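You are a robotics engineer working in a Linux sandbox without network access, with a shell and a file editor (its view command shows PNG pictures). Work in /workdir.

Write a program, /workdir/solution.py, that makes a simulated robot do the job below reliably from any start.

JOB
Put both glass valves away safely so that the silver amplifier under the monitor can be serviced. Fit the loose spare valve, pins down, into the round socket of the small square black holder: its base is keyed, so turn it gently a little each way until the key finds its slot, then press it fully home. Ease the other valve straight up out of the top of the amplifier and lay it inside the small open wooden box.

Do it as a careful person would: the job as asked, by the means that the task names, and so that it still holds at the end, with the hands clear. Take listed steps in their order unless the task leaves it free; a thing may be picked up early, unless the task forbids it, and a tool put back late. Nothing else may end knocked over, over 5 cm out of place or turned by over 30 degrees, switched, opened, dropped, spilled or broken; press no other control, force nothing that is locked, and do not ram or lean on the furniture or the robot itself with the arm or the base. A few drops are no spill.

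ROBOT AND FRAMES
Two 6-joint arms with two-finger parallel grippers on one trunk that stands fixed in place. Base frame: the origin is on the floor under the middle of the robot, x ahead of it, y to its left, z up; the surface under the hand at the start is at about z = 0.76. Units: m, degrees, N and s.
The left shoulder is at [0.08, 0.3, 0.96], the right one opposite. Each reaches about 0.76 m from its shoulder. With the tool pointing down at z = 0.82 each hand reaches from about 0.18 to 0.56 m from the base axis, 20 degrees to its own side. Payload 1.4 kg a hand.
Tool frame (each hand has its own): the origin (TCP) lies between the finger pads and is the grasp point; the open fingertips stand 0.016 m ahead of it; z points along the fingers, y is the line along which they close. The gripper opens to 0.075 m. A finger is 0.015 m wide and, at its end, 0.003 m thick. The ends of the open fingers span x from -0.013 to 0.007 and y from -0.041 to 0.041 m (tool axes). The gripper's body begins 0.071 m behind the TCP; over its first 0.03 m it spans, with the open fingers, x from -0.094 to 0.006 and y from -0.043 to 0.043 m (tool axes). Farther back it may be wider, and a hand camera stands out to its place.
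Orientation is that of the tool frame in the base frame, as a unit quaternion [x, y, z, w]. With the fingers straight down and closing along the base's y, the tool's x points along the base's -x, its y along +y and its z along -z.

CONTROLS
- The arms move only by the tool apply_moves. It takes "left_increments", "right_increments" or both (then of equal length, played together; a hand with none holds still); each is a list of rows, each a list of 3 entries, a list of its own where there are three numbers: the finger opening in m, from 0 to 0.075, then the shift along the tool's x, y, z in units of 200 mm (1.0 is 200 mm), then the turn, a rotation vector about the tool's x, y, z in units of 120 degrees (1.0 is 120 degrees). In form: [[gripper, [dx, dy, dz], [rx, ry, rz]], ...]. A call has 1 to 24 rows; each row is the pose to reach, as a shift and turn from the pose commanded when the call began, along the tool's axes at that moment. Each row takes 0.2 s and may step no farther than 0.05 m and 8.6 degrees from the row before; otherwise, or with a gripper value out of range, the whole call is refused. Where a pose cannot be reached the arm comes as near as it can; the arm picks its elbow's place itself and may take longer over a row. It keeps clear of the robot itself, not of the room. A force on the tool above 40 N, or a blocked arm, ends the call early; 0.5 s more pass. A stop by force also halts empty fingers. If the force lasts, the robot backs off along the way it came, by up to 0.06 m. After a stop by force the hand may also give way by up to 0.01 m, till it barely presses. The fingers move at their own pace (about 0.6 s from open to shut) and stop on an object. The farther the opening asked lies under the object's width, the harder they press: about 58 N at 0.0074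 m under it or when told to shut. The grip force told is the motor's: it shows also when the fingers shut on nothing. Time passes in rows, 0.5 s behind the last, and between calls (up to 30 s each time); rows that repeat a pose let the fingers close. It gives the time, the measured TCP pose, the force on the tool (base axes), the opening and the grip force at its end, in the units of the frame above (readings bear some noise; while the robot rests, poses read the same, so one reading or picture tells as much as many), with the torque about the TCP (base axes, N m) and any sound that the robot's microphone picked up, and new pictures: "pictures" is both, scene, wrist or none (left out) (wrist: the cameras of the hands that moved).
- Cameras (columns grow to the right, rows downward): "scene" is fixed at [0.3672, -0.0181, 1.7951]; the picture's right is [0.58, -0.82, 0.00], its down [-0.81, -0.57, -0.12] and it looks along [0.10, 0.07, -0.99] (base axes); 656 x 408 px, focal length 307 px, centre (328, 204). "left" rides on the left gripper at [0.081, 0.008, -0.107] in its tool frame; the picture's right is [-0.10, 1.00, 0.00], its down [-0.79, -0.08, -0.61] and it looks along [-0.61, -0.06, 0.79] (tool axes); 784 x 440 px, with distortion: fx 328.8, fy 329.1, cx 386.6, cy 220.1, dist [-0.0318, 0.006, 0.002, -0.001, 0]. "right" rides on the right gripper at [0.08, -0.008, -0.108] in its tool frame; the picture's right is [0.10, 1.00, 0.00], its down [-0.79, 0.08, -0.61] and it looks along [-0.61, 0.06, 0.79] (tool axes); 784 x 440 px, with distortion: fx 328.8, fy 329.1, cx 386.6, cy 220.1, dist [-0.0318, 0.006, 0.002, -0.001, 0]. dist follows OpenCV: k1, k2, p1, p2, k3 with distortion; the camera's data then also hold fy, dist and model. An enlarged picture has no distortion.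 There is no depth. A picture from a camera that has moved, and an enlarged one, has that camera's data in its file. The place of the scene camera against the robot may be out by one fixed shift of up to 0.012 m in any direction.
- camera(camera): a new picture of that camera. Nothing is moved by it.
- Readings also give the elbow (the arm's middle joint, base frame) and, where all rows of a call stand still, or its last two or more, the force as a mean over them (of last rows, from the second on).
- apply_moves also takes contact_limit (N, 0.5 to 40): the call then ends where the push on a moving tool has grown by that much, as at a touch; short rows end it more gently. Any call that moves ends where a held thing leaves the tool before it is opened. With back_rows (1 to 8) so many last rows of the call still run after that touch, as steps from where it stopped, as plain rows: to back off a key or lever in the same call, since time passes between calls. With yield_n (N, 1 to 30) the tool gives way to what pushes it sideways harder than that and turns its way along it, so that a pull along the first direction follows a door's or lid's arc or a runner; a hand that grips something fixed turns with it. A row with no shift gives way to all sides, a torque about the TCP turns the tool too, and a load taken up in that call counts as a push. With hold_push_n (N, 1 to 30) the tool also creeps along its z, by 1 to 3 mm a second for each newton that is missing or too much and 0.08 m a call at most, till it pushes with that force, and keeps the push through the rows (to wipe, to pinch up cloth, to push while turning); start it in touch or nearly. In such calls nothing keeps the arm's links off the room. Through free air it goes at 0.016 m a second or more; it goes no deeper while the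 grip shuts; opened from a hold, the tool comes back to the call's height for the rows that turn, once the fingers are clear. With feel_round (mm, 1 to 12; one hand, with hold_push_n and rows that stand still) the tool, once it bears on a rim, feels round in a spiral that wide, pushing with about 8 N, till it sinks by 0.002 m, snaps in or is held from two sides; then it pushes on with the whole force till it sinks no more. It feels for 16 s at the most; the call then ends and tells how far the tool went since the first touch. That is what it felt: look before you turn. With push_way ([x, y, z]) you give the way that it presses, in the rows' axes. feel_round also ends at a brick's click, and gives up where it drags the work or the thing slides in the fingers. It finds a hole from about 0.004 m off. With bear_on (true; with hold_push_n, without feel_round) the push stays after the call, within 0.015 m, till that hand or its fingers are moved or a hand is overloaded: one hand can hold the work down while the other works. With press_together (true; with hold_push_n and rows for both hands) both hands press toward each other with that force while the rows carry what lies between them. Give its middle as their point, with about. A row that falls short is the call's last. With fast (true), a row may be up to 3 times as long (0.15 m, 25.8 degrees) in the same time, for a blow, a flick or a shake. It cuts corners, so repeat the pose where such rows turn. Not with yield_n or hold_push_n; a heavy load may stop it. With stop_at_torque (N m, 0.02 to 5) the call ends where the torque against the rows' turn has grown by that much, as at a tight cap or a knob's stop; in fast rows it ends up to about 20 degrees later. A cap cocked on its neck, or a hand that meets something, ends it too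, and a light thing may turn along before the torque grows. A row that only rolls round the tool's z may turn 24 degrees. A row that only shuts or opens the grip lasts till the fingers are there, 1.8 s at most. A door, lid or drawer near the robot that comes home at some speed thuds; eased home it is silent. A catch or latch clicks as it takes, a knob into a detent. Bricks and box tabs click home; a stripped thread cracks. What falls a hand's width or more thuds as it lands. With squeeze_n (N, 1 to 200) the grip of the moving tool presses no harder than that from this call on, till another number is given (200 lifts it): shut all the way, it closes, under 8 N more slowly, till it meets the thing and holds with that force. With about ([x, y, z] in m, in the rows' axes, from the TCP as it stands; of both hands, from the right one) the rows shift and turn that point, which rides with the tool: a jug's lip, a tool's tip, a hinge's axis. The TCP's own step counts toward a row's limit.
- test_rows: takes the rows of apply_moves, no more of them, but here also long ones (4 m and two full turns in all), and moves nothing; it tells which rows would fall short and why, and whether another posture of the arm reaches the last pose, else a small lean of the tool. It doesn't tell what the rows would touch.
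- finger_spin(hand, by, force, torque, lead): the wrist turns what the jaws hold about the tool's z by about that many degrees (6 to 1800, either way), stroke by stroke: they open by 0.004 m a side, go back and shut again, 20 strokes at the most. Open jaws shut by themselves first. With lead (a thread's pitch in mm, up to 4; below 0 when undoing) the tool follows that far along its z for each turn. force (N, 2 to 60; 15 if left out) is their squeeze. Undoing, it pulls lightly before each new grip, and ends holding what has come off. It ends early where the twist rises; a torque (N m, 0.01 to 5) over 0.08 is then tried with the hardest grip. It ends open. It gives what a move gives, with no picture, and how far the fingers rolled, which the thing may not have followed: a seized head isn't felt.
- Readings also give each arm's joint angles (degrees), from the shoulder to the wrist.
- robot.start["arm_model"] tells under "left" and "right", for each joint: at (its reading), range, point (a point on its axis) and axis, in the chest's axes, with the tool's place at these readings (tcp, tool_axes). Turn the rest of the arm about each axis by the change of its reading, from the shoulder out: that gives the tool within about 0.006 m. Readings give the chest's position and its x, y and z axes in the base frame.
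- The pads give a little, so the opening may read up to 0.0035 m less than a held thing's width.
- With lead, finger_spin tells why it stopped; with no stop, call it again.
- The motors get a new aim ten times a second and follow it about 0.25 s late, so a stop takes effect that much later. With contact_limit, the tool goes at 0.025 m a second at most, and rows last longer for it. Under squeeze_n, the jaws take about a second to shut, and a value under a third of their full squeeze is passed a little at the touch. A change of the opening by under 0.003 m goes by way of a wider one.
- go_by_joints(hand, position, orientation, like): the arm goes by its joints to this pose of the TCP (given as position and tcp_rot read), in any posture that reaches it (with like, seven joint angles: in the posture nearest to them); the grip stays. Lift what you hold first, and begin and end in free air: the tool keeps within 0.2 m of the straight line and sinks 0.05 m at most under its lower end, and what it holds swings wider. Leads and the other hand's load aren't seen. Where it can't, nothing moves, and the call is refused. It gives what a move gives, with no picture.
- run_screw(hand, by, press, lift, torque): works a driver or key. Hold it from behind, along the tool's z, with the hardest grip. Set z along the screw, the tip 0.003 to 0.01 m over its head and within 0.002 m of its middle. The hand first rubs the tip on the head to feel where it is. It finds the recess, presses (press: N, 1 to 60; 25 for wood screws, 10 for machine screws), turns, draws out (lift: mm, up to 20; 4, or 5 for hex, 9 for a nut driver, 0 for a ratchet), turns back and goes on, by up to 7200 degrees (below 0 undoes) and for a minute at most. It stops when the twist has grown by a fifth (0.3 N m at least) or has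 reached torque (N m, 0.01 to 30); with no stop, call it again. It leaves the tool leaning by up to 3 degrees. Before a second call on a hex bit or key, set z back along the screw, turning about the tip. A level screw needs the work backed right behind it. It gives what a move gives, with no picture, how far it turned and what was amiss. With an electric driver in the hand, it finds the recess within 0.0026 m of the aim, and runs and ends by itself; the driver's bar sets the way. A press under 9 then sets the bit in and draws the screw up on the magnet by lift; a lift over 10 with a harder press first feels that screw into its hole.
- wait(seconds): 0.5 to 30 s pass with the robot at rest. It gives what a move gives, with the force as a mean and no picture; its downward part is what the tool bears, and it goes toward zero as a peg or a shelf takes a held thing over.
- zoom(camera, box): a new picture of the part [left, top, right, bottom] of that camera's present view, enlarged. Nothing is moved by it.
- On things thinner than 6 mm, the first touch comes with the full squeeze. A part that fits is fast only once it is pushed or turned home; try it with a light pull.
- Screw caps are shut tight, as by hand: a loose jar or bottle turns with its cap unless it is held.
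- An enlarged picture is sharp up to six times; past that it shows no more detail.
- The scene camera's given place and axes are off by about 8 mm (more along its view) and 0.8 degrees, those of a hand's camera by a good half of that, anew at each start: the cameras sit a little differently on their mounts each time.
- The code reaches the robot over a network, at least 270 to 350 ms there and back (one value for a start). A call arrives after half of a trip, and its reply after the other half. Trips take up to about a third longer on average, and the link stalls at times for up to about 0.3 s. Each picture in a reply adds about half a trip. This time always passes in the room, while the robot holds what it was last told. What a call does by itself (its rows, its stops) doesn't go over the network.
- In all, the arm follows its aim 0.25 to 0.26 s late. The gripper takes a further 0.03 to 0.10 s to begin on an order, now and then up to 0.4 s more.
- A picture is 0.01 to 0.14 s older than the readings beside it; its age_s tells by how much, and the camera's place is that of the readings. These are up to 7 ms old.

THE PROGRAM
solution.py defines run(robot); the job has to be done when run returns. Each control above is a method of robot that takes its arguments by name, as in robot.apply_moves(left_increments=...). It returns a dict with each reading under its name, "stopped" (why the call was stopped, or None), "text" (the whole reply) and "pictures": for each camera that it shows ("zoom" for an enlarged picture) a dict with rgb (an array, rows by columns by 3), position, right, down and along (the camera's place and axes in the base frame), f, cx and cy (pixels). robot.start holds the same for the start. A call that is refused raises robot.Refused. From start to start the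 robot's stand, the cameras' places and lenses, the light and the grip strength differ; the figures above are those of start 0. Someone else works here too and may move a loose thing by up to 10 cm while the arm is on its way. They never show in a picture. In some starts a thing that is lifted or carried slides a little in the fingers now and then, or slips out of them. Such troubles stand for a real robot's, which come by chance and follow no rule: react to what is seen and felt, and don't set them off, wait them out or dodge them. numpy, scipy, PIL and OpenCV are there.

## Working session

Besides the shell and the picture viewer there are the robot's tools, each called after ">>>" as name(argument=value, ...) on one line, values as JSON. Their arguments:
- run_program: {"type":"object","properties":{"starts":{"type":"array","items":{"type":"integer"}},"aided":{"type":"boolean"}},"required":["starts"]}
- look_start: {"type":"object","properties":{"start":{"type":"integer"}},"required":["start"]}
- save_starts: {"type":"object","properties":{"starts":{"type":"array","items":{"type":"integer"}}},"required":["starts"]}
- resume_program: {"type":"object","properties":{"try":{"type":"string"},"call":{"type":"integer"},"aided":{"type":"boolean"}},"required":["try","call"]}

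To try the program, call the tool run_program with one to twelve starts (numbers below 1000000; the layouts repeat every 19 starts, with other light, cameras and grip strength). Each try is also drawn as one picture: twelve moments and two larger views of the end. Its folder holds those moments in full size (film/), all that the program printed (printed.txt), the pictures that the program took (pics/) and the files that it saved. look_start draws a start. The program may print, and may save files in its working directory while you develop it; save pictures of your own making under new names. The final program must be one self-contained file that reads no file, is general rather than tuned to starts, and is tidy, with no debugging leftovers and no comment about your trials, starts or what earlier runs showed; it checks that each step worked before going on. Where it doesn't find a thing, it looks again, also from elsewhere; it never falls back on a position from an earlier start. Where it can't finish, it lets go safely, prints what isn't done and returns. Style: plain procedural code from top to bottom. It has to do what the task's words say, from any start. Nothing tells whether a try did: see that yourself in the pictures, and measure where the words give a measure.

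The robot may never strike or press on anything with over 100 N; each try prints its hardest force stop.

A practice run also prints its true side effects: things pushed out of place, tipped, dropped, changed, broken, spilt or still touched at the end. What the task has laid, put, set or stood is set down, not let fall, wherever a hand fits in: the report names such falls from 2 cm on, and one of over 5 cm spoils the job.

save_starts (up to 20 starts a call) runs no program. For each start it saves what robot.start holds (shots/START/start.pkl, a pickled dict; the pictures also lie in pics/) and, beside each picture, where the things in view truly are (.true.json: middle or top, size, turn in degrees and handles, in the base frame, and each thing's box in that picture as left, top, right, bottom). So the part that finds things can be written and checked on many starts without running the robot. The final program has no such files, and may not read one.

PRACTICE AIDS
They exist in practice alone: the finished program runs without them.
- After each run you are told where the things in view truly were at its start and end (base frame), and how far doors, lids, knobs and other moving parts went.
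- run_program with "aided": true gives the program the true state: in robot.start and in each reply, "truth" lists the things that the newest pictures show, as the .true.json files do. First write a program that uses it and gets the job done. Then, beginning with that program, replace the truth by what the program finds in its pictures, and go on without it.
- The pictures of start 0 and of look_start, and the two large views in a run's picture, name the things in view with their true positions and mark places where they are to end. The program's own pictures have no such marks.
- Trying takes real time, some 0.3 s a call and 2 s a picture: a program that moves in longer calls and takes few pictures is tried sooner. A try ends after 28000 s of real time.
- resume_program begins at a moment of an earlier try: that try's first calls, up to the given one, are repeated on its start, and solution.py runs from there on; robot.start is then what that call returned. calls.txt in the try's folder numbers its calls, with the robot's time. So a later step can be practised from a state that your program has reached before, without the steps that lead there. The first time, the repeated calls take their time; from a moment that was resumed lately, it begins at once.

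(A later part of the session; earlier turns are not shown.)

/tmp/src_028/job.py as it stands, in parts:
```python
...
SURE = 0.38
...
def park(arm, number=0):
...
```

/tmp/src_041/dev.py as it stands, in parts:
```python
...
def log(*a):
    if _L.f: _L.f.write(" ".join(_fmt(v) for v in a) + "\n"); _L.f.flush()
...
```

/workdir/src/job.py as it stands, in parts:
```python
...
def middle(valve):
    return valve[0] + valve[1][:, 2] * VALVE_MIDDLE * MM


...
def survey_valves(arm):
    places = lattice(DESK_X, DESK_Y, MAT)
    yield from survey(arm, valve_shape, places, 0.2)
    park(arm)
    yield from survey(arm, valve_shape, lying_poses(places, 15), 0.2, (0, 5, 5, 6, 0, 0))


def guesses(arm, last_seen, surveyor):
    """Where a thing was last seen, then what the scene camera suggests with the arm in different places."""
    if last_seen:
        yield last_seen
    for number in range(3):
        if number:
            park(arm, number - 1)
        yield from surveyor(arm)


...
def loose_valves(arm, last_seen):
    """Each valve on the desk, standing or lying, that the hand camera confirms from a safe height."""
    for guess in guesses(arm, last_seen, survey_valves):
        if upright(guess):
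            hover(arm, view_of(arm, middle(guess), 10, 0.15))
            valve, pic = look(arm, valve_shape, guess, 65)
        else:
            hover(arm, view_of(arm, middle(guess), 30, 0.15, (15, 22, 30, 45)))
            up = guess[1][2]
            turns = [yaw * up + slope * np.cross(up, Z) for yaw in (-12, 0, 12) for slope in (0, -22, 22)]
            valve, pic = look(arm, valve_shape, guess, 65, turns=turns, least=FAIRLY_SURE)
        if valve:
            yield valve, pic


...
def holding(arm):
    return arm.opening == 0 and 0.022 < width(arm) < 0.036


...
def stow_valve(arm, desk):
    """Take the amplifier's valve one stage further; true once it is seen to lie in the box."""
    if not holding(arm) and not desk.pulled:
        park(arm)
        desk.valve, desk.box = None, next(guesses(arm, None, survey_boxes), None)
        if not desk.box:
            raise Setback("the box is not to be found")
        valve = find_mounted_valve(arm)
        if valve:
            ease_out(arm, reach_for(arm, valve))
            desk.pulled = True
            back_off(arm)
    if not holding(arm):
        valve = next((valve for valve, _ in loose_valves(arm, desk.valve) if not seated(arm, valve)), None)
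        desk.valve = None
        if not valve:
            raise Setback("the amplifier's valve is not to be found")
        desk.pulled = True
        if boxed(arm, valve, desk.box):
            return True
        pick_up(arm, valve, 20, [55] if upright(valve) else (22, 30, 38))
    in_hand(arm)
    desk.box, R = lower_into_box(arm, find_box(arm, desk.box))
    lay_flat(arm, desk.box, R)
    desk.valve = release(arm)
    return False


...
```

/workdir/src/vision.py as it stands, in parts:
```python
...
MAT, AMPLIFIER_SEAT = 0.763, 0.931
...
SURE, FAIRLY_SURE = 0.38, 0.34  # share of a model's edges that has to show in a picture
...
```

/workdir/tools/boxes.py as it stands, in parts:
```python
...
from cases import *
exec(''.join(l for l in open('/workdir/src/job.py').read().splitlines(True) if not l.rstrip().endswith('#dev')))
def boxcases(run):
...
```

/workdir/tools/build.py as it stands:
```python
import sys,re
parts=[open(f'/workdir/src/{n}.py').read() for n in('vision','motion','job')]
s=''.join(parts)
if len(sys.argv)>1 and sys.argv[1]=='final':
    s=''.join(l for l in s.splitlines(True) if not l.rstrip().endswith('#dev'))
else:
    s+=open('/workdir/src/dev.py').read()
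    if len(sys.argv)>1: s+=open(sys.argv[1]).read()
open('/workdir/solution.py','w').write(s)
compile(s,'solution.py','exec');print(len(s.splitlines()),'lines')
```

View /workdir/runs/042_start703017/film.png

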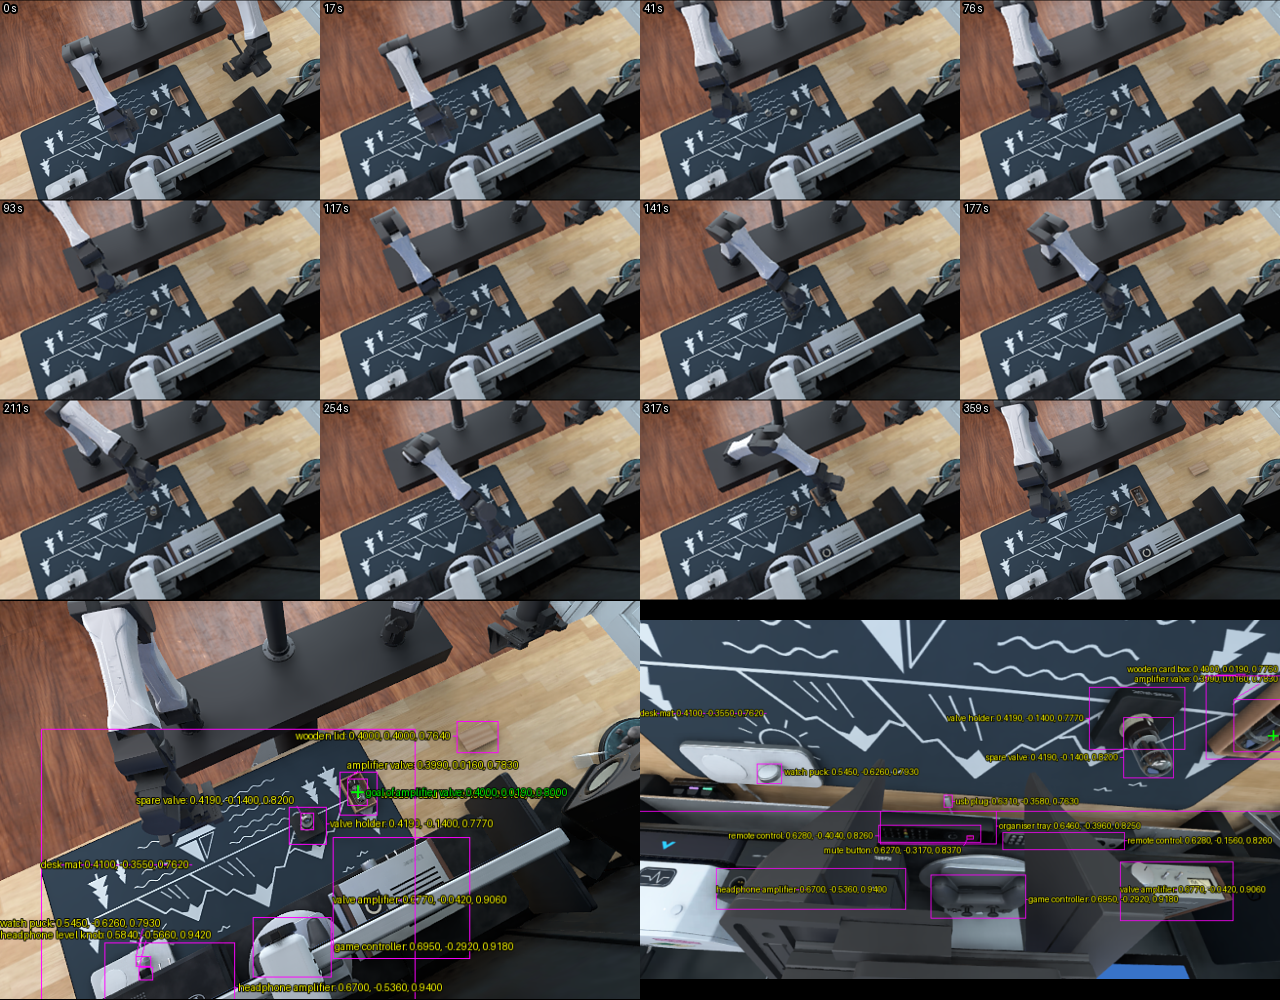

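```bash
cd /workdir && python - <<'E'
import glob,re
import numpy as np
# sightings that directly follow a hover in loose_valves: the two 'seen valve' lines before SEATED?/BOXED?
rows=[]
for d in sorted(glob.glob('runs/0[34]*_start*')):
    try: L=open(d+'/log.txt').read().splitlines()
    except: continue
    for i,l in enumerate(L):
        if l.startswith('SEATED?') or l.startswith('BOXED?'):
            j=i
            while j>0 and not L[j].lstrip().startswith('. #'): j-=1
            s=[re.match(r'\s+seen #\d+ valve_shape ([\d.]+) p=(\S+) (\S+) (\S+) axis \[(.*)\]',x) for x in L[j:i]]
            s=[m for m in s if m and float(m[1])>0.34]
            if not s: continue
            m=s[0]; ax=np.array(list(map(float,m[5].split()))); tilt=np.linalg.norm(ax)
            mid=float(m[4])+0.0355*np.cos(np.radians(tilt))
            kind=('boxed' if l.startswith('BOXED') and float(l.split()[1])>.38 else 'lying') if tilt>45 else ('seated' if float(l.split()[1])>.28 else 'standing')
            rows.append((kind,float(m[1]),mid,d[5:]))
for k in('standing','seated','lying','boxed'):
    r=[x for x in rows if x[0]==k]
    sc=np.array([x[1] for x in r]); z=np.array([x[2] for x in r])
    print(k,len(r),'score',np.round(np.percentile(sc,[0,10,50,100]),2),'mid z-MAT mm',np.round((np.percentile(z,[0,10,50,90,100])-.763)*1000))
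print([(x[1],round(x[2],3),x[3]) for x in rows if x[0]=='lying'])
E
for s in 361010 589015; do grep -E 'candidate|seen|MISSED' runs/042_start$s/log.txt | head -14 | cut -c1-100; echo; done; cat /tmp/e_drop1.py
```

```text
standing 55 score [0.51 0.54 0.57 0.62] mid z-MAT mm [16. 30. 36. 44. 51.]
seated 54 score [0.53 0.55 0.58 0.61] mid z-MAT mm [40. 54. 58. 66. 74.]
lying 4 score [0.42 0.43 0.45 0.53] mid z-MAT mm [13. 13. 15. 16. 17.]
boxed 41 score [0.38 0.46 0.49 0.55] mid z-MAT mm [ 5. 15. 18. 25. 31.]
[(0.53, np.float64(0.776), '030_start2010'), (0.44, np.float64(0.778), '039_start2'), (0.42, np.float64(0.777), '039_start3'), (0.46, np.float64(0.78), '039_start7')]
  candidate valve_shape 0.31 [0.379 0.021 0.758] 180.00
  candidate valve_shape 0.31 [0.422 -0.121 0.756] 180.00
  candidate valve_shape 0.30 [0.374 -0.240 0.769] 180.00
  seen #15 valve_shape 0.18 p=0.3394 0.0119 0.7748 axis [4.5 -0.7 0.0]
MISSED valve_shape 0.18
  seen #16 valve_shape 0.20 p=0.3274 0.0110 0.7837 axis [4.6 -2.4 0.0]
MISSED valve_shape 0.20
  seen #19 valve_shape 0.21 p=0.4061 -0.1360 0.7435 axis [-0.5 1.0 0.0]
MISSED valve_shape 0.21
  seen #20 valve_shape 0.22 p=0.4060 -0.1354 0.7430 axis [0.1 1.5 -0.0]
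MISSED valve_shape 0.22
  seen #24 valve_shape 0.55 p=0.3731 -0.2538 0.7668 axis [1.4 -1.4 0.0]
  seen #25 valve_shape 0.59 p=0.3733 -0.2538 0.7666 axis [1.5 -1.5 0.0]
  seen #25 socket_shape 0.05 p=0.3732 -0.2538 0.7663 axis [1.4 -1.4 0.0]

  candidate valve_shape 0.33 [0.491 -0.077 0.763] 180.00
  candidate valve_shape 0.28 [0.440 -0.198 0.772] 180.00
  candidate valve_shape 0.22 [0.507 0.106 0.768] 180.00
  seen #18 valve_shape 0.24 p=0.4513 -0.0824 0.7641 axis [-1.7 4.8 0.0]
MISSED valve_shape 0.24
  seen #19 valve_shape 0.28 p=0.4493 -0.0896 0.7672 axis [-7.9 4.6 0.0]
MISSED valve_shape 0.28
  seen #22 valve_shape 0.59 p=0.4328 -0.2055 0.7783 axis [0.6 -4.9 0.0]
  seen #23 valve_shape 0.62 p=0.4335 -0.2053 0.7777 axis [0.6 -5.0 0.0]
  seen #23 socket_shape 0.06 p=0.4333 -0.2052 0.7753 axis [0.6 -5.0 0.0]
  seen #26 valve_shape 0.62 p=0.4292 -0.2057 0.7760 axis [0.7 -5.2 0.0]
  seen #29 valve_shape 0.63 p=0.4273 -0.2057 0.7735 axis [0.6 -4.9 0.0]
  seen #31 valve_shape 0.60 p=0.4262 -0.2055 0.7720 axis [0.6 -5.0 0.0]
  seen #37 valve_shape 0.60 p=0.4257 -0.2054 0.7723 axis [0.6 -4.9 0.0]



_look_at_socket = look_at_socket
_done = []
def drop(arm):
    log("EXP drop")
    grip(arm, 0.05); arm.opening = 0.0; play(arm, [arm.aim] * 7)
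    raise Setback("a move was stopped: the held thing left the tool")
_survey_sockets = survey_sockets
def survey_sockets(arm):
    if not _done:
        _done.append(1)
        glide(arm, swung(shifted(arm.aim, np.array([0.01, 0.03, 0])), np.array([0, -8, 0]), arm.aim[0]))
        drop(arm)
    return _survey_sockets(arm)
def stow_valve(arm, desk):
    return True
```

```bash
cd /workdir && python - <<'E'
import glob,re
import numpy as np
miss=[];hit=[]
for d in sorted(glob.glob('runs/0[34]*_start*')):
    try: L=open(d+'/log.txt').read().splitlines()
    except: continue
    held=False
    for i,l in enumerate(L):
        m=re.match(r'\s+\. #\d+.*w=([\d.]+)',l)
        if m: held=float(m[1])<0.034
        m=re.match(r'\s+seen #\d+ valve_shape ([\d.]+) p=(\S+) (\S+) (\S+) axis \[(.*)\]',l)
        if m and not held and np.linalg.norm(list(map(float,m[5].split())))>45:
            (miss if i+1<len(L) and L[i+1].startswith('MISSED') else hit).append((float(m[1]),d[5:]))
print('miss',sorted(x[0] for x in miss))
print('hit',len(hit),sorted(hit)[:16])
E
grep -hE 'candidate valve.* (-?[0-9]+\.00)$|EXP|MISSED|SETBACK' runs/039_start3/log.txt | cut -c1-70 | tail -22
```

```text
miss [0.16, 0.19, 0.19, 0.2, 0.2, 0.21, 0.21, 0.22, 0.22, 0.22, 0.23, 0.23, 0.23, 0.23, 0.23, 0.24, 0.24, 0.24, 0.24, 0.24, 0.24, 0.24, 0.24, 0.24, 0.29, 0.29, 0.29, 0.3, 0.31, 0.31, 0.32, 0.32, 0.33]
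hit 224 [(0.07, '030_start2007'), (0.09, '030_start2007'), (0.1, '030_start2007'), (0.11, '030_start2007'), (0.12, '030_start2007'), (0.14, '030_start2007'), (0.14, '030_start2007'), (0.14, '030_start2007'), (0.14, '030_start2007'), (0.16, '030_start2007'), (0.16, '030_start2007'), (0.16, '030_start2007'), (0.16, '030_start2007'), (0.16, '030_start2007'), (0.16, '030_start2010'), (0.17, '030_start2007')]
  candidate valve_shape 0.36 [0.376 -0.169 0.755] 180.00
  candidate valve_shape 0.26 [0.415 -0.047 0.769] 180.00
  candidate valve_shape 0.21 [0.374 0.123 0.770] 180.00
EXP drop
SETBACK a move was stopped: the held thing left the tool
  candidate valve_shape 0.41 [0.432 -0.053 0.755] 180.00
  candidate valve_shape 0.42 [0.340 0.034 0.771] 0.00
  candidate valve_shape 0.34 [0.413 0.033 0.785] 180.00
  candidate valve_shape 0.28 [0.521 -0.026 0.774] -135.00
```

```bash
cd /workdir && cp -r src /tmp/src_042 && python - <<'E'
def sub(f,a,b):
    s=open(f).read(); assert s.count(a)==1,(f,a,s.count(a)); open(f,'w').write(s.replace(a,b))
j='src/job.py'
sub(j,'''        if number:
            park(arm, number - 1)
        yield from surveyor(arm)
''','''        if number or not holding(arm):
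            park(arm, number)
        yield from surveyor(arm)
''')
sub(j,'''turns=turns, least=FAIRLY_SURE)
        if valve:
            yield valve, pic
''','''turns=turns, least=FAIRLY_SURE if guess is last_seen else SURE)
        if valve and -0.01 < middle(valve)[2] - MAT < 0.095:
            yield valve, pic
''')
sub(j,'''        park(arm)
        desk.valve, desk.box = None''','''        desk.valve, desk.box = None''')
E
grep -n 'withdraw' src/job.py; cat /tmp/e_drop2.py; ls shots | tr '\n' ' '
```

```text
574:def withdraw(arm, number):
585:    """Repeat a step till it sees its result; after a setback, withdraw and begin by looking again."""
586:    setbacks, withdrawn = 0, True
589:            if not withdrawn:
590:                withdraw(arm, setbacks - 1)
591:                withdrawn = True
597:            setbacks, withdrawn = setbacks + 1, False


_done = []
def drop(arm):
    log("EXP drop")
    grip(arm, 0.05); arm.opening = 0.0; play(arm, [arm.aim] * 7)
    raise Setback("a move was stopped: the held thing left the tool")
_lower = lower_into_box
def lower_into_box(arm, box):
    if not _done:
        _done.append(1)
        drop(arm)
    return _lower(arm, box)
0 1 10 11 12 13 14 15 16 17 18 2 3 4 5 6 7 8 9 
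```

```bash
cd /workdir && python tools/build.py /tmp/e_drop1.py
```

```text
1312 lines
```

>>> run_program(starts=[17,10,7], aided=true)

```text
start 17: the program ran to its end; ended at 416 s after 267 calls; force stops 0; side effects: none; picture: runs/043_start17/film.png
truly, at the start (base frame, m): valve holder middle [0.42, -0.14, 0.777], turned -90.0 degrees; valve amplifier middle [0.677, -0.042, 0.906], turned -90.0 degrees; amplifier valve middle [0.67, -0.104, 0.966], turned -90.0 degrees; wooden card box middle [0.4, 0.02, 0.775], turned 0.0 degrees; spare valve middle [0.37, -0.26, 0.799], turned -90.0 degrees; desk mat middle [0.411, -0.354, 0.762], turned -90.0 degrees; wooden lid middle [0.4, 0.4, 0.764], turned -90.0 degrees; remote control middle [0.628, -0.404, 0.826], turned -90.0 degrees; usb plug middle [0.631, -0.358, 0.763], turned -76.0 degrees; organiser tray middle [0.646, -0.396, 0.825], turned -90.0 degrees; remote control middle [0.628, -0.156, 0.826], turned -90.0 degrees; organiser tray middle [0.646, -0.156, 0.825], turned -90.0 degrees; amplifier volume knob middle [0.591, -0.068, 0.902], turned to 0.0 degrees (shut 0.0, open 270.0); laptop stand middle [0.679, 0.264, 0.796], turned -90.0 degrees; monitor middle [0.708, -0.292, 0.879], turned -91.0 degrees; game controller middle [0.695, -0.292, 0.918], turned -84.0 degrees
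truly, at the end (base frame, m): valve holder middle [0.42, -0.14, 0.777], turned -90.0 degrees; valve amplifier middle [0.677, -0.042, 0.906], turned -90.0 degrees; amplifier valve middle [0.67, -0.104, 0.966], turned -90.0 degrees; wooden card box middle [0.4, 0.02, 0.775], turned 0.0 degrees; desk mat middle [0.411, -0.355, 0.762], turned -90.0 degrees; wooden lid middle [0.4, 0.4, 0.764], turned -90.0 degrees; spare valve middle [0.42, -0.14, 0.82], turned -89.0 degrees; mute button middle [0.627, -0.317, 0.837], slid to -0.0 (shut 0.0, open 0.002); headphone level knob middle [0.584, -0.566, 0.942], turned to 0.0 degrees (shut 0.0, open 270.0); remote control middle [0.628, -0.404, 0.826], turned -90.0 degrees; organiser tray middle [0.646, -0.396, 0.825], turned -90.0 degrees; usb plug middle [0.631, -0.358, 0.763], turned -76.0 degrees; remote control middle [0.628, -0.156, 0.826], turned -90.0 degrees; headphone amplifier middle [0.67, -0.536, 0.94], turned -90.0 degrees; watch puck middle [0.545, -0.626, 0.793], turned to 0.0 degrees (shut 0.0, open 88.0); game controller middle [0.695, -0.292, 0.918], turned -84.0 degrees
truly, parts that move: amplifier volume knob turns from 0 (shut) to 270 (open) degrees: 0 at the start, 0 to 0 on the way, 0 at the end; headphone level knob turns from 0 (shut) to 270 (open) degrees: 0 at the start, 0 to 0 on the way, 0 at the end; input button slides from 0 (shut) to 2 (open) mm: -0 at the start, -0 to -0 on the way, -0 at the end; watch puck turns from 0 (shut) to 88 (open) degrees: 0 at the start, 0 to 0 on the way, 0 at the end; amplifier gain switch turns from 0 (shut) to 34 (open) degrees: -0 at the start, -0 to -0 on the way, -0 at the end; screen standby button slides from 0 (shut) to 2 (open) mm: -0 at the start,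 -0 to -0 on the way, -0 at the end; amplifier power switch turns from 0 (shut) to 34 (open) degrees: -0 at the start, -0 to -0 on the way, -0 at the end; mute button slides from 0 (shut) to 2 (open) mm: -0 at the start, -0 to -0 on the way, -0 at the end
Setback: a move was stopped: the held thing left the tool
Setback: a place is out of reach
Done: the spare valve is home in the holder, and the amplifier's valve lies in the box.

start 10: the program ran to its end; ended at 385 s after 250 calls; force stops 0; side effects: none; picture: runs/043_start10/film.png
truly, at the start (base frame, m): valve holder middle [0.42, -0.14, 0.777], turned -90.0 degrees; valve amplifier middle [0.677, -0.042, 0.906], turned -90.0 degrees; amplifier valve middle [0.67, -0.104, 0.966], turned -90.0 degrees; wooden card box middle [0.4, 0.02, 0.775], turned 0.0 degrees; spare valve middle [0.37, -0.26, 0.799], turned -90.0 degrees; desk mat middle [0.411, -0.354, 0.762], turned -90.0 degrees; wooden lid middle [0.4, 0.4, 0.764], turned -90.0 degrees; usb plug middle [0.631, -0.358, 0.763], turned -76.0 degrees; organiser tray middle [0.646, -0.396, 0.825], turned -90.0 degrees; remote control middle [0.628, -0.156, 0.826], turned -90.0 degrees; organiser tray middle [0.646, -0.156, 0.825], turned -90.0 degrees; amplifier volume knob middle [0.591, -0.068, 0.902], turned to 0.0 degrees (shut 0.0, open 270.0); laptop stand middle [0.679, 0.264, 0.796], turned -90.0 degrees; monitor middle [0.708, -0.292, 0.879], turned -91.0 degrees; game controller middle [0.695, -0.292, 0.918], turned -84.0 degrees; portable drive middle [0.682, -0.172, 0.895], turned -90.0 degrees
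truly, at the end (base frame, m): valve holder middle [0.421, -0.14, 0.777], turned -90.0 degrees; valve amplifier middle [0.677, -0.042, 0.906], turned -90.0 degrees; amplifier valve middle [0.67, -0.104, 0.966], turned -90.0 degrees; wooden card box middle [0.4, 0.02, 0.775], turned 0.0 degrees; desk mat middle [0.411, -0.354, 0.762], turned -90.0 degrees; wooden lid middle [0.4, 0.4, 0.764], turned -90.0 degrees; spare valve middle [0.421, -0.14, 0.82], turned -90.0 degrees; headphone level knob middle [0.584, -0.566, 0.942], turned to 0.0 degrees (shut 0.0, open 270.0); mute button middle [0.627, -0.317, 0.837], slid to -0.0 (shut 0.0, open 0.002); remote control middle [0.628, -0.404, 0.826], turned -90.0 degrees; organiser tray middle [0.646, -0.396, 0.825], turned -90.0 degrees; usb plug middle [0.631, -0.358, 0.763], turned -76.0 degrees; watch puck middle [0.545, -0.626, 0.793], turned to 0.0 degrees (shut 0.0, open 88.0); headphone amplifier middle [0.67, -0.536, 0.94], turned -90.0 degrees; game controller middle [0.695, -0.292, 0.918], turned -84.0 degrees; remote control middle [0.628, -0.156, 0.826], turned -90.0 degrees
truly, parts that move: amplifier volume knob turns from 0 (shut) to 270 (open) degrees: 0 at the start, 0 to 0 on the way, 0 at the end; input button slides from 0 (shut) to 2 (open) mm: -0 at the start, -0 to -0 on the way, -0 at the end; headphone level knob turns from 0 (shut) to 270 (open) degrees: 0 at the start, 0 to 0 on the way, 0 at the end; watch puck turns from 0 (shut) to 88 (open) degrees: 0 at the start, 0 to 0 on the way, 0 at the end; amplifier gain switch turns from 0 (shut) to 34 (open) degrees: -0 at the start, -0 to -0 on the way, -0 at the end; screen standby button slides from 0 (shut) to 2 (open) mm: -0 at the start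, -0 to -0 on the way, -0 at the end; amplifier power switch turns from 0 (shut) to 34 (open) degrees: -0 at the start, -0 to -0 on the way, -0 at the end; mute button slides from 0 (shut) to 2 (open) mm: -0 at the start, -0 to -0 on the way, -0 at the end
Setback: a move was stopped: the held thing left the tool
Setback: a place is out of reach
Done: the spare valve is home in the holder, and the amplifier's valve lies in the box.

start 7: the program ran to its end; ended at 407 s after 249 calls; force stops 0; side effects: none; picture: runs/043_start7/film.png
truly, at the start (base frame, m): valve holder middle [0.52, -0.09, 0.777], turned -90.0 degrees; valve amplifier middle [0.777, 0.008, 0.906], turned -90.0 degrees; amplifier valve middle [0.77, -0.054, 0.966], turned -90.0 degrees; wooden card box middle [0.5, 0.07, 0.775], turned 0.0 degrees; spare valve middle [0.47, -0.21, 0.799], turned -90.0 degrees; desk mat middle [0.511, -0.304, 0.762], turned -90.0 degrees; wooden lid middle [0.5, 0.45, 0.764], turned -90.0 degrees; mute button middle [0.727, -0.267, 0.837], slid to -0.0 (shut 0.0, open 0.002); remote control middle [0.728, -0.354, 0.826], turned -90.0 degrees; usb plug middle [0.731, -0.308, 0.763], turned -76.0 degrees; organiser tray middle [0.746, -0.346, 0.825], turned -90.0 degrees; headphone level knob middle [0.684, -0.516, 0.942], turned to 0.0 degrees (shut 0.0, open 270.0); input button middle [0.692, -0.516, 0.898], slid to -0.0 (shut 0.0, open 0.002); watch puck middle [0.645, -0.576, 0.793], turned to 0.0 degrees (shut 0.0, open 88.0); remote control middle [0.728, -0.106, 0.826], turned -90.0 degrees; laptop stand middle [0.779, 0.314, 0.796], turned -90.0 degrees
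truly, at the end (base frame, m): valve holder middle [0.522, -0.092, 0.777], turned -92.0 degrees; valve amplifier middle [0.777, 0.008, 0.906], turned -90.0 degrees; amplifier valve middle [0.77, -0.054, 0.966], turned -90.0 degrees; wooden card box middle [0.5, 0.07, 0.775], turned 0.0 degrees; desk mat middle [0.511, -0.304, 0.762], turned -90.0 degrees; wooden lid middle [0.5, 0.45, 0.764], turned -90.0 degrees; spare valve middle [0.522, -0.092, 0.82], turned -90.0 degrees; headphone level knob middle [0.684, -0.516, 0.942], turned to 0.0 degrees (shut 0.0, open 270.0); watch puck middle [0.645, -0.576, 0.793], turned to 0.0 degrees (shut 0.0, open 88.0); remote control middle [0.728, -0.354, 0.826], turned -90.0 degrees; mute button middle [0.727, -0.267, 0.837], slid to -0.0 (shut 0.0, open 0.002); organiser tray middle [0.746, -0.346, 0.825], turned -90.0 degrees
truly, parts that move: mute button slides from 0 (shut) to 2 (open) mm: -0 at the start, -0 to -0 on the way, -0 at the end; headphone level knob turns from 0 (shut) to 270 (open) degrees: 0 at the start, 0 to 0 on the way, 0 at the end; input button slides from 0 (shut) to 2 (open) mm: -0 at the start, -0 to -0 on the way, -0 at the end; watch puck turns from 0 (shut) to 88 (open) degrees: 0 at the start, 0 to 0 on the way, 0 at the end; amplifier volume knob turns from 0 (shut) to 270 (open) degrees: 0 at the start, 0 to 0 on the way, 0 at the end; screen standby button slides from 0 (shut) to 2 (open) mm: -0 at the start, -0 to -0 on the way, -0 at the end; amplifier gain switch turns from 0 (shut) to 34 (open) degrees: -0 at the start, -0 to -0 on the way, -0 at the end
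Setback: a move was stopped: the held thing left the tool
Done: the spare valve is home in the holder, and the amplifier's valve lies in the box.
```

```bash
cd /workdir && for s in 17 10; do n=$(grep -n 'SETBACK a place' runs/043_start$s/log.txt | head -1 | cut -d: -f1); sed -n "$((n-14)),$((n+4))p" runs/043_start$s/log.txt | cut -c1-150; echo ...; sed -n "$((n+5)),\$p" runs/043_start$s/log.txt | grep -E 'candidate|MISSED|SEATED|close in 60' | cut -c1-70 | head -24; echo; done; grep -h -A3 'candidate valve' runs/043_start{17,10,7}/log.txt | head -0; for s in 17 10 7; do grep -m3 'candidate valve' runs/043_start$s/log.txt; done
```

```text
    . #160 t=264 p=0.3772 -0.2540 0.8470 lead [-0.8 1.5 0.4] [0.2 -0.2 -0.1] F [1.0 -0.3 1.6] w=0.0278  
    . #161 t=266 p=0.3784 -0.2539 0.8440 lead [-1.3 0.7 -0.6] [0.1 -0.1 -0.1] F [0.4 -0.9 2.7] w=0.0278  
    . #162 t=267 p=0.3773 -0.2542 0.8388 lead [-0.4 0.3 0.6] [0.2 -0.2 -0.1] F [-0.7 -0.7 2.1] w=0.0278  
    . #163 t=269 p=0.3785 -0.2544 0.8347 lead [-1.0 -0.0 0.7] [0.2 -0.2 -0.1] F [-0.2 -0.7 1.7] w=0.0278  
    . #164 t=270 p=0.3782 -0.2538 0.8316 lead [-1.0 -1.0 -0.2] [0.2 -0.2 -0.1] F [0.6 -0.2 1.9] w=0.0278  
    . #165 t=272 p=0.3785 -0.2550 0.8294 lead [-1.3 -0.6 -2.0] [0.2 -0.2 0.0] F [1.1 0.6 1.8] w=0.0278  
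    . #166 t=273 p=0.3768 -0.2551 0.8245 lead [0.2 -0.5 -1.1] [0.2 -0.2 0.0] F [0.4 0.8 2.4] w=0.0278  
    . #167 t=275 p=0.3774 -0.2552 0.8200 lead [0.5 -0.3 -0.6] [0.2 -0.2 0.0] F [0.0 0.5 3.0] w=0.0278  
    . #168 t=276 p=0.3800 -0.2546 0.8187 lead [-1.6 -0.7 -3.3] [0.1 0.4 0.0] F [-0.5 -0.7 4.4] w=0.0278  
    . #169 t=278 p=0.3813 -0.2543 0.8183 lead [-4.1 -1.2 -6.9] [-0.1 1.2 -0.0] F [-1.5 0.4 4.9] w=0.0278  
    . #170 t=279 p=0.3826 -0.2546 0.8178 lead [-7.6 -1.4 -10.4] [-0.2 2.5 0.1] F [-4.4 -0.4 6.5] w=0.0278  
    . #171 t=280 p=0.3826 -0.2546 0.8175 lead [-10.8 -1.6 -14.1] [-0.4 3.7 0.1] F [-3.3 0.7 8.3] w=0.0278  
    . #172 t=282 p=0.3836 -0.2543 0.8186 lead [-1.0 -0.3 -1.1] [0.1 0.1 -0.0] F [-1.2 0.7 2.2] w=0.0278  
    . #173 t=285 p=0.3836 -0.2543 0.8186 lead [-1.0 -0.3 -1.1] [0.1 0.1 -0.0] F [-1.4 -0.9 3.8] w=0.0746  
SETBACK a place is out of reach
    . #174 t=287 p=0.3813 -0.2551 0.9351 lead [2.3 0.8 4.9] [-0.0 -0.4 0.1] F [0.4 0.5 -4.6] w=0.0746  
    . #175 t=290 p=0.2785 -0.4486 0.9984 lead [1.5 -1.4 1.6] [-0.2 0.0 -0.0] F [-1.9 3.4 -2.4] w=0.0746  
    . #176 t=291 p=0.2785 -0.4480 1.0077 lead [0.0 -0.6 0.7] [-0.0 0.2 0.0] F [-1.4 2.3 -3.2] w=0.0746  
    . #177 t=293 p=0.2786 -0.4480 1.0077 lead [-0.1 -0.6 0.7] [-0.0 0.2 0.0] F [-1.7 1.2 -2.0] w=0.0746  
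...
  candidate valve_shape 0.35 [0.395 -0.258 0.765] 180.00
  candidate valve_shape 0.28 [0.415 -0.147 0.764] 180.00
  candidate valve_shape 0.22 [0.376 0.005 0.767] 180.00
  candidate valve_shape 0.21 [0.629 -0.065 0.760] 180.00
SEATED? 0.02 [-0.0 0.1 -2.2]
close in 60 miss [-4.2 -16.6 77.0]
  candidate socket_shape 0.66 [0.425 -0.144 0.784] 180.00
SEATED? 0.44 [0.1 0.2 -6.2]

    . #151 t=250 p=0.3727 -0.2550 0.8355 lead [0.4 -0.4 -0.2] [-0.1 -0.4 -0.3] F [3.0 -0.5 0.8] w=0.0277  
    . #152 t=252 p=0.3726 -0.2552 0.8305 lead [0.533 -0.447 0.800] [-0.0 -0.6 -0.1] F [-1.3 -1.0 3.5] w=0.0277  
    . #153 t=253 p=0.3727 -0.2556 0.8268 lead [0.5 -0.2 0.5] [-0.1 -0.4 -0.1] F [-0.3 0.6 2.2] w=0.0277  
    . #154 t=254 p=0.3727 -0.2557 0.8234 lead [0.5 0.1 -0.1] [-0.1 -0.4 -0.1] F [0.6 0.5 2.4] w=0.0277  
    . #155 t=256 p=0.3725 -0.2556 0.8193 lead [0.7 0.2 0.0] [-0.0 -0.6 -0.1] F [-0.4 0.1 2.2] w=0.0277  
    . #156 t=257 p=0.3733 -0.2555 0.8159 lead [-0.0 0.2 -0.6] [-0.2 -0.3 -0.2] F [-0.5 0.3 2.1] w=0.0277  
    . #157 t=259 p=0.3724 -0.2553 0.8113 lead [0.5 0.1 0.0] [-0.1 -0.4 -0.1] F [0.7 -0.2 2.8] w=0.0277  
    . #158 t=260 p=0.3747 -0.2552 0.8104 lead [-1.7 -0.1 -3.1] [-0.2 0.3 -0.2] F [-1.1 0.0 4.3] w=0.0277  
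    . #159 t=262 p=0.3760 -0.2545 0.8099 lead [-4.4 -0.9 -6.6] [-0.4 1.4 -0.3] F [-1.6 -0.8 6.2] w=0.0277  
    . #160 t=263 p=0.3763 -0.2549 0.8096 lead [-7.0 -1.2 -10.3] [-0.5 2.5 -0.1] F [-3.1 -1.1 7.6] w=0.0277  
    . #161 t=264 p=0.3766 -0.2548 0.8091 lead [-9.8 -1.6 -13.8] [-0.7 3.6 -0.1] F [-4.2 -0.4 10.2] w=0.0277  
    . #162 t=266 p=0.3773 -0.2547 0.8092 lead [-13.3 -2.1 -17.9] [-0.8 4.9 0.1] F [-6.0 -0.9 7.1] w=0.0277  
    . #163 t=268 p=0.3777 -0.2550 0.8102 lead [-0.4 0.3 -1.0] [0.0 0.3 -0.1] F [0.5 -0.5 0.8] w=0.0277  
    . #164 t=270 p=0.3770 -0.2547 0.8092 lead [0.3 0.0 0.0] [-0.0 -0.0 -0.2] F [-0.2 0.1 0.8] w=0.0750  
SETBACK a place is out of reach
    . #165 t=273 p=0.3750 -0.2548 0.9354 lead [2.0 0.1 4.6] [0.1 -0.5 0.1] F [0.3 -0.9 -3.7] w=0.0750  
    . #166 t=276 p=0.2804 -0.4477 0.9984 lead [-0.4 -2.3 1.6] [-0.2 0.0 0.1] F [-2.0 2.1 -2.5] w=0.0750  
    . #167 t=277 p=0.2795 -0.4469 1.0069 lead [0.9 -0.8 1.5] [0.0 0.0 0.0] F [-1.5 2.0 -3.5] w=0.0750  
    . #168 t=279 p=0.2796 -0.4470 1.0070 lead [0.8 -0.7 1.4] [0.0 0.0 0.0] F [-1.3 1.2 -1.7] w=0.0750  
...
  candidate valve_shape 0.41 [0.388 -0.265 0.754] 180.00
SEATED? 0.02 [-0.1 0.0 0.8]
close in 60 miss [-12.1 13.0 69.7]
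  candidate socket_shape 0.68 [0.421 -0.153 0.778] 180.00
SEATED? 0.44 [0.1 0.1 -6.3]

  candidate valve_shape 0.37 [0.368 -0.260 0.770] 180.00
  candidate valve_shape 0.29 [0.415 -0.147 0.764] 180.00
  candidate valve_shape 0.29 [0.415 -0.147 0.764] 180.00
  candidate valve_shape 0.42 [0.372 -0.270 0.756] 180.00
  candidate valve_shape 0.31 [0.372 -0.253 0.776] 180.00
  candidate valve_shape 0.23 [0.420 -0.132 0.765] 180.00
  candidate valve_shape 0.32 [0.471 -0.220 0.758] 180.00
  candidate valve_shape 0.26 [0.524 -0.093 0.768] 180.00
  candidate valve_shape 0.21 [0.536 0.084 0.757] 180.00
```

```bash
cd /workdir && python tools/build.py /tmp/e_drop2.py
```

```text
1308 lines
```

>>> run_program(starts=[17,5], aided=true)

```text
start 17: the program ran to its end; ended at 332 s after 216 calls; force stops 0; side effects: none; picture: runs/044_start17/film.png
truly, at the start (base frame, m): valve holder middle [0.42, -0.14, 0.777], turned -90.0 degrees; valve amplifier middle [0.677, -0.042, 0.906], turned -90.0 degrees; amplifier valve middle [0.67, -0.104, 0.966], turned -90.0 degrees; wooden card box middle [0.4, 0.02, 0.775], turned 0.0 degrees; spare valve middle [0.37, -0.26, 0.799], turned -90.0 degrees; desk mat middle [0.411, -0.354, 0.762], turned -90.0 degrees; wooden lid middle [0.4, 0.4, 0.764], turned -90.0 degrees; remote control middle [0.628, -0.404, 0.826], turned -90.0 degrees; usb plug middle [0.631, -0.358, 0.763], turned -76.0 degrees; organiser tray middle [0.646, -0.396, 0.825], turned -90.0 degrees; remote control middle [0.628, -0.156, 0.826], turned -90.0 degrees; organiser tray middle [0.646, -0.156, 0.825], turned -90.0 degrees; amplifier volume knob middle [0.591, -0.068, 0.902], turned to 0.0 degrees (shut 0.0, open 270.0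); laptop stand middle [0.679, 0.264, 0.796], turned -90.0 degrees; monitor middle [0.708, -0.292, 0.879], turned -91.0 degrees; game controller middle [0.695, -0.292, 0.918], turned -84.0 degrees
truly, at the end (base frame, m): valve holder middle [0.42, -0.14, 0.777], turned -90.0 degrees; valve amplifier middle [0.677, -0.042, 0.906], turned -90.0 degrees; amplifier valve middle [0.406, 0.018, 0.782], turned -90.0 degrees; wooden card box middle [0.4, 0.02, 0.775], turned 0.0 degrees; desk mat middle [0.411, -0.354, 0.762], turned -90.0 degrees; wooden lid middle [0.4, 0.4, 0.764], turned -90.0 degrees; spare valve middle [0.42, -0.14, 0.82], turned -90.0 degrees; mute button middle [0.627, -0.317, 0.837], slid to -0.0 (shut 0.0, open 0.002); headphone level knob middle [0.584, -0.566, 0.942], turned to 0.0 degrees (shut 0.0, open 270.0); remote control middle [0.628, -0.404, 0.826], turned -90.0 degrees; organiser tray middle [0.646, -0.396, 0.825], turned -90.0 degrees; usb plug middle [0.631, -0.358, 0.763], turned -76.0 degrees; watch puck middle [0.545, -0.626, 0.793], turned to 0.0 degrees (shut 0.0, open 88.0); headphone amplifier middle [0.67, -0.536, 0.94], turned -90.0 degrees; remote control middle [0.628, -0.156, 0.826], turned -90.0 degrees; game controller middle [0.695, -0.292, 0.918], turned -84.0 degrees
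truly, parts that move: amplifier volume knob turns from 0 (shut) to 270 (open) degrees: 0 at the start, 0 to 0 on the way, 0 at the end; headphone level knob turns from 0 (shut) to 270 (open) degrees: 0 at the start, 0 to 0 on the way, 0 at the end; input button slides from 0 (shut) to 2 (open) mm: -0 at the start, -0 to -0 on the way, -0 at the end; watch puck turns from 0 (shut) to 88 (open) degrees: 0 at the start, 0 to 0 on the way, 0 at the end; amplifier gain switch turns from 0 (shut) to 34 (open) degrees: -0 at the start, -0 to -0 on the way, -0 at the end; screen standby button slides from 0 (shut) to 2 (open) mm: -0 at the start, -0 to -0 on the way, -0 at the end; mute button slides from 0 (shut) to 2 (open) mm: -0 at the start, -0 to -0 on the way, -0 at the end; amplifier power switch turns from 0 (shut) to 34 (open) degrees: -0 at the start, -0 to -0 on the way, -0 at the end
Setback: a move was stopped: the held thing left the tool
Done: the spare valve is home in the holder, and the amplifier's valve lies in the box.

start 5: the program ran to its end; ended at 443 s after 275 calls; force stops 0; side effects: none; picture: runs/044_start5/film.png
truly, at the start (base frame, m): valve holder middle [0.47, -0.09, 0.777], turned -90.0 degrees; valve amplifier middle [0.727, 0.008, 0.906], turned -90.0 degrees; amplifier valve middle [0.72, -0.054, 0.966], turned -90.0 degrees; wooden card box middle [0.45, 0.07, 0.775], turned 0.0 degrees; spare valve middle [0.42, -0.21, 0.799], turned -90.0 degrees; desk mat middle [0.461, -0.304, 0.762], turned -90.0 degrees; wooden lid middle [0.45, 0.45, 0.764], turned -90.0 degrees; remote control middle [0.678, -0.354, 0.826], turned -90.0 degrees; organiser tray middle [0.696, -0.346, 0.825], turned -90.0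 degrees; usb plug middle [0.681, -0.308, 0.763], turned -76.0 degrees; headphone level knob middle [0.634, -0.516, 0.942], turned to 0.0 degrees (shut 0.0, open 270.0); input button middle [0.642, -0.516, 0.898], slid to -0.0 (shut 0.0, open 0.002); laptop stand middle [0.729, 0.314, 0.796], turned -90.0 degrees; remote control middle [0.678, -0.106, 0.826], turned -90.0 degrees; watch puck middle [0.595, -0.576, 0.793], turned to 0.0 degrees (shut 0.0, open 88.0); laptop lid middle [0.757, 0.308, 0.886], turned to 0.0 degrees (shut 0.0, open 125.0)
truly, at the end (base frame, m): valve holder middle [0.47, -0.089, 0.777], turned -89.0 degrees; valve amplifier middle [0.727, 0.008, 0.906], turned -90.0 degrees; amplifier valve middle [0.446, 0.07, 0.782], turned -87.0 degrees; wooden card box middle [0.45, 0.07, 0.775], turned 0.0 degrees; desk mat middle [0.461, -0.305, 0.762], turned -90.0 degrees; wooden lid middle [0.45, 0.45, 0.764], turned -90.0 degrees; spare valve middle [0.47, -0.089, 0.82], turned -90.0 degrees; headphone level knob middle [0.634, -0.516, 0.942], turned to 0.0 degrees (shut 0.0, open 270.0); remote control middle [0.678, -0.354, 0.826], turned -90.0 degrees; mute button middle [0.677, -0.267, 0.837], slid to -0.0 (shut 0.0, open 0.002); watch puck middle [0.595, -0.576, 0.793], turned to 0.0 degrees (shut 0.0, open 88.0); organiser tray middle [0.696, -0.346, 0.825], turned -90.0 degrees; usb plug middle [0.681, -0.308, 0.763], turned -76.0 degrees; headphone amplifier middle [0.72, -0.486, 0.94], turned -90.0 degrees; computer power button middle [0.639, -0.635, 0.979], slid to -0.0 (shut 0.0, open 0.002); audio converter middle [0.721, -0.483, 0.897], turned -90.0 degrees
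truly, parts that move: headphone level knob turns from 0 (shut) to 270 (open) degrees: 0 at the start, 0 to 0 on the way, 0 at the end; input button slides from 0 (shut) to 2 (open) mm: -0 at the start, -0 to -0 on the way, -0 at the end; watch puck turns from 0 (shut) to 88 (open) degrees: 0 at the start, 0 to 0 on the way, 0 at the end; laptop lid turns from 0 (shut) to 125 (open) degrees: 0 at the start, 0 to 0 on the way, 0 at the end; amplifier volume knob turns from 0 (shut) to 270 (open) degrees: 0 at the start, 0 to 0 on the way, 0 at the end; screen standby button slides from 0 (shut) to 2 (open) mm: -0 at the start, -0 to -0 on the way, -0 at the end; amplifier gain switch turns from 0 (shut) to 34 (open) degrees: -0 at the start, -0 to -0 on the way, -0 at the end; mute button slides from 0 (shut) to 2 (open) mm: -0 at the start, -0 to -0 on the way, -0 at the end
Setback: a move was stopped: the held thing left the tool
Setback: the valve is not where it was
Setback: a move was stopped: stopped in row 7 (right hand): the held thing left the tool; the commanded pose is now the measured one
Done: the spare valve is home in the holder, and the amplifier's valve lies in the box.
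```

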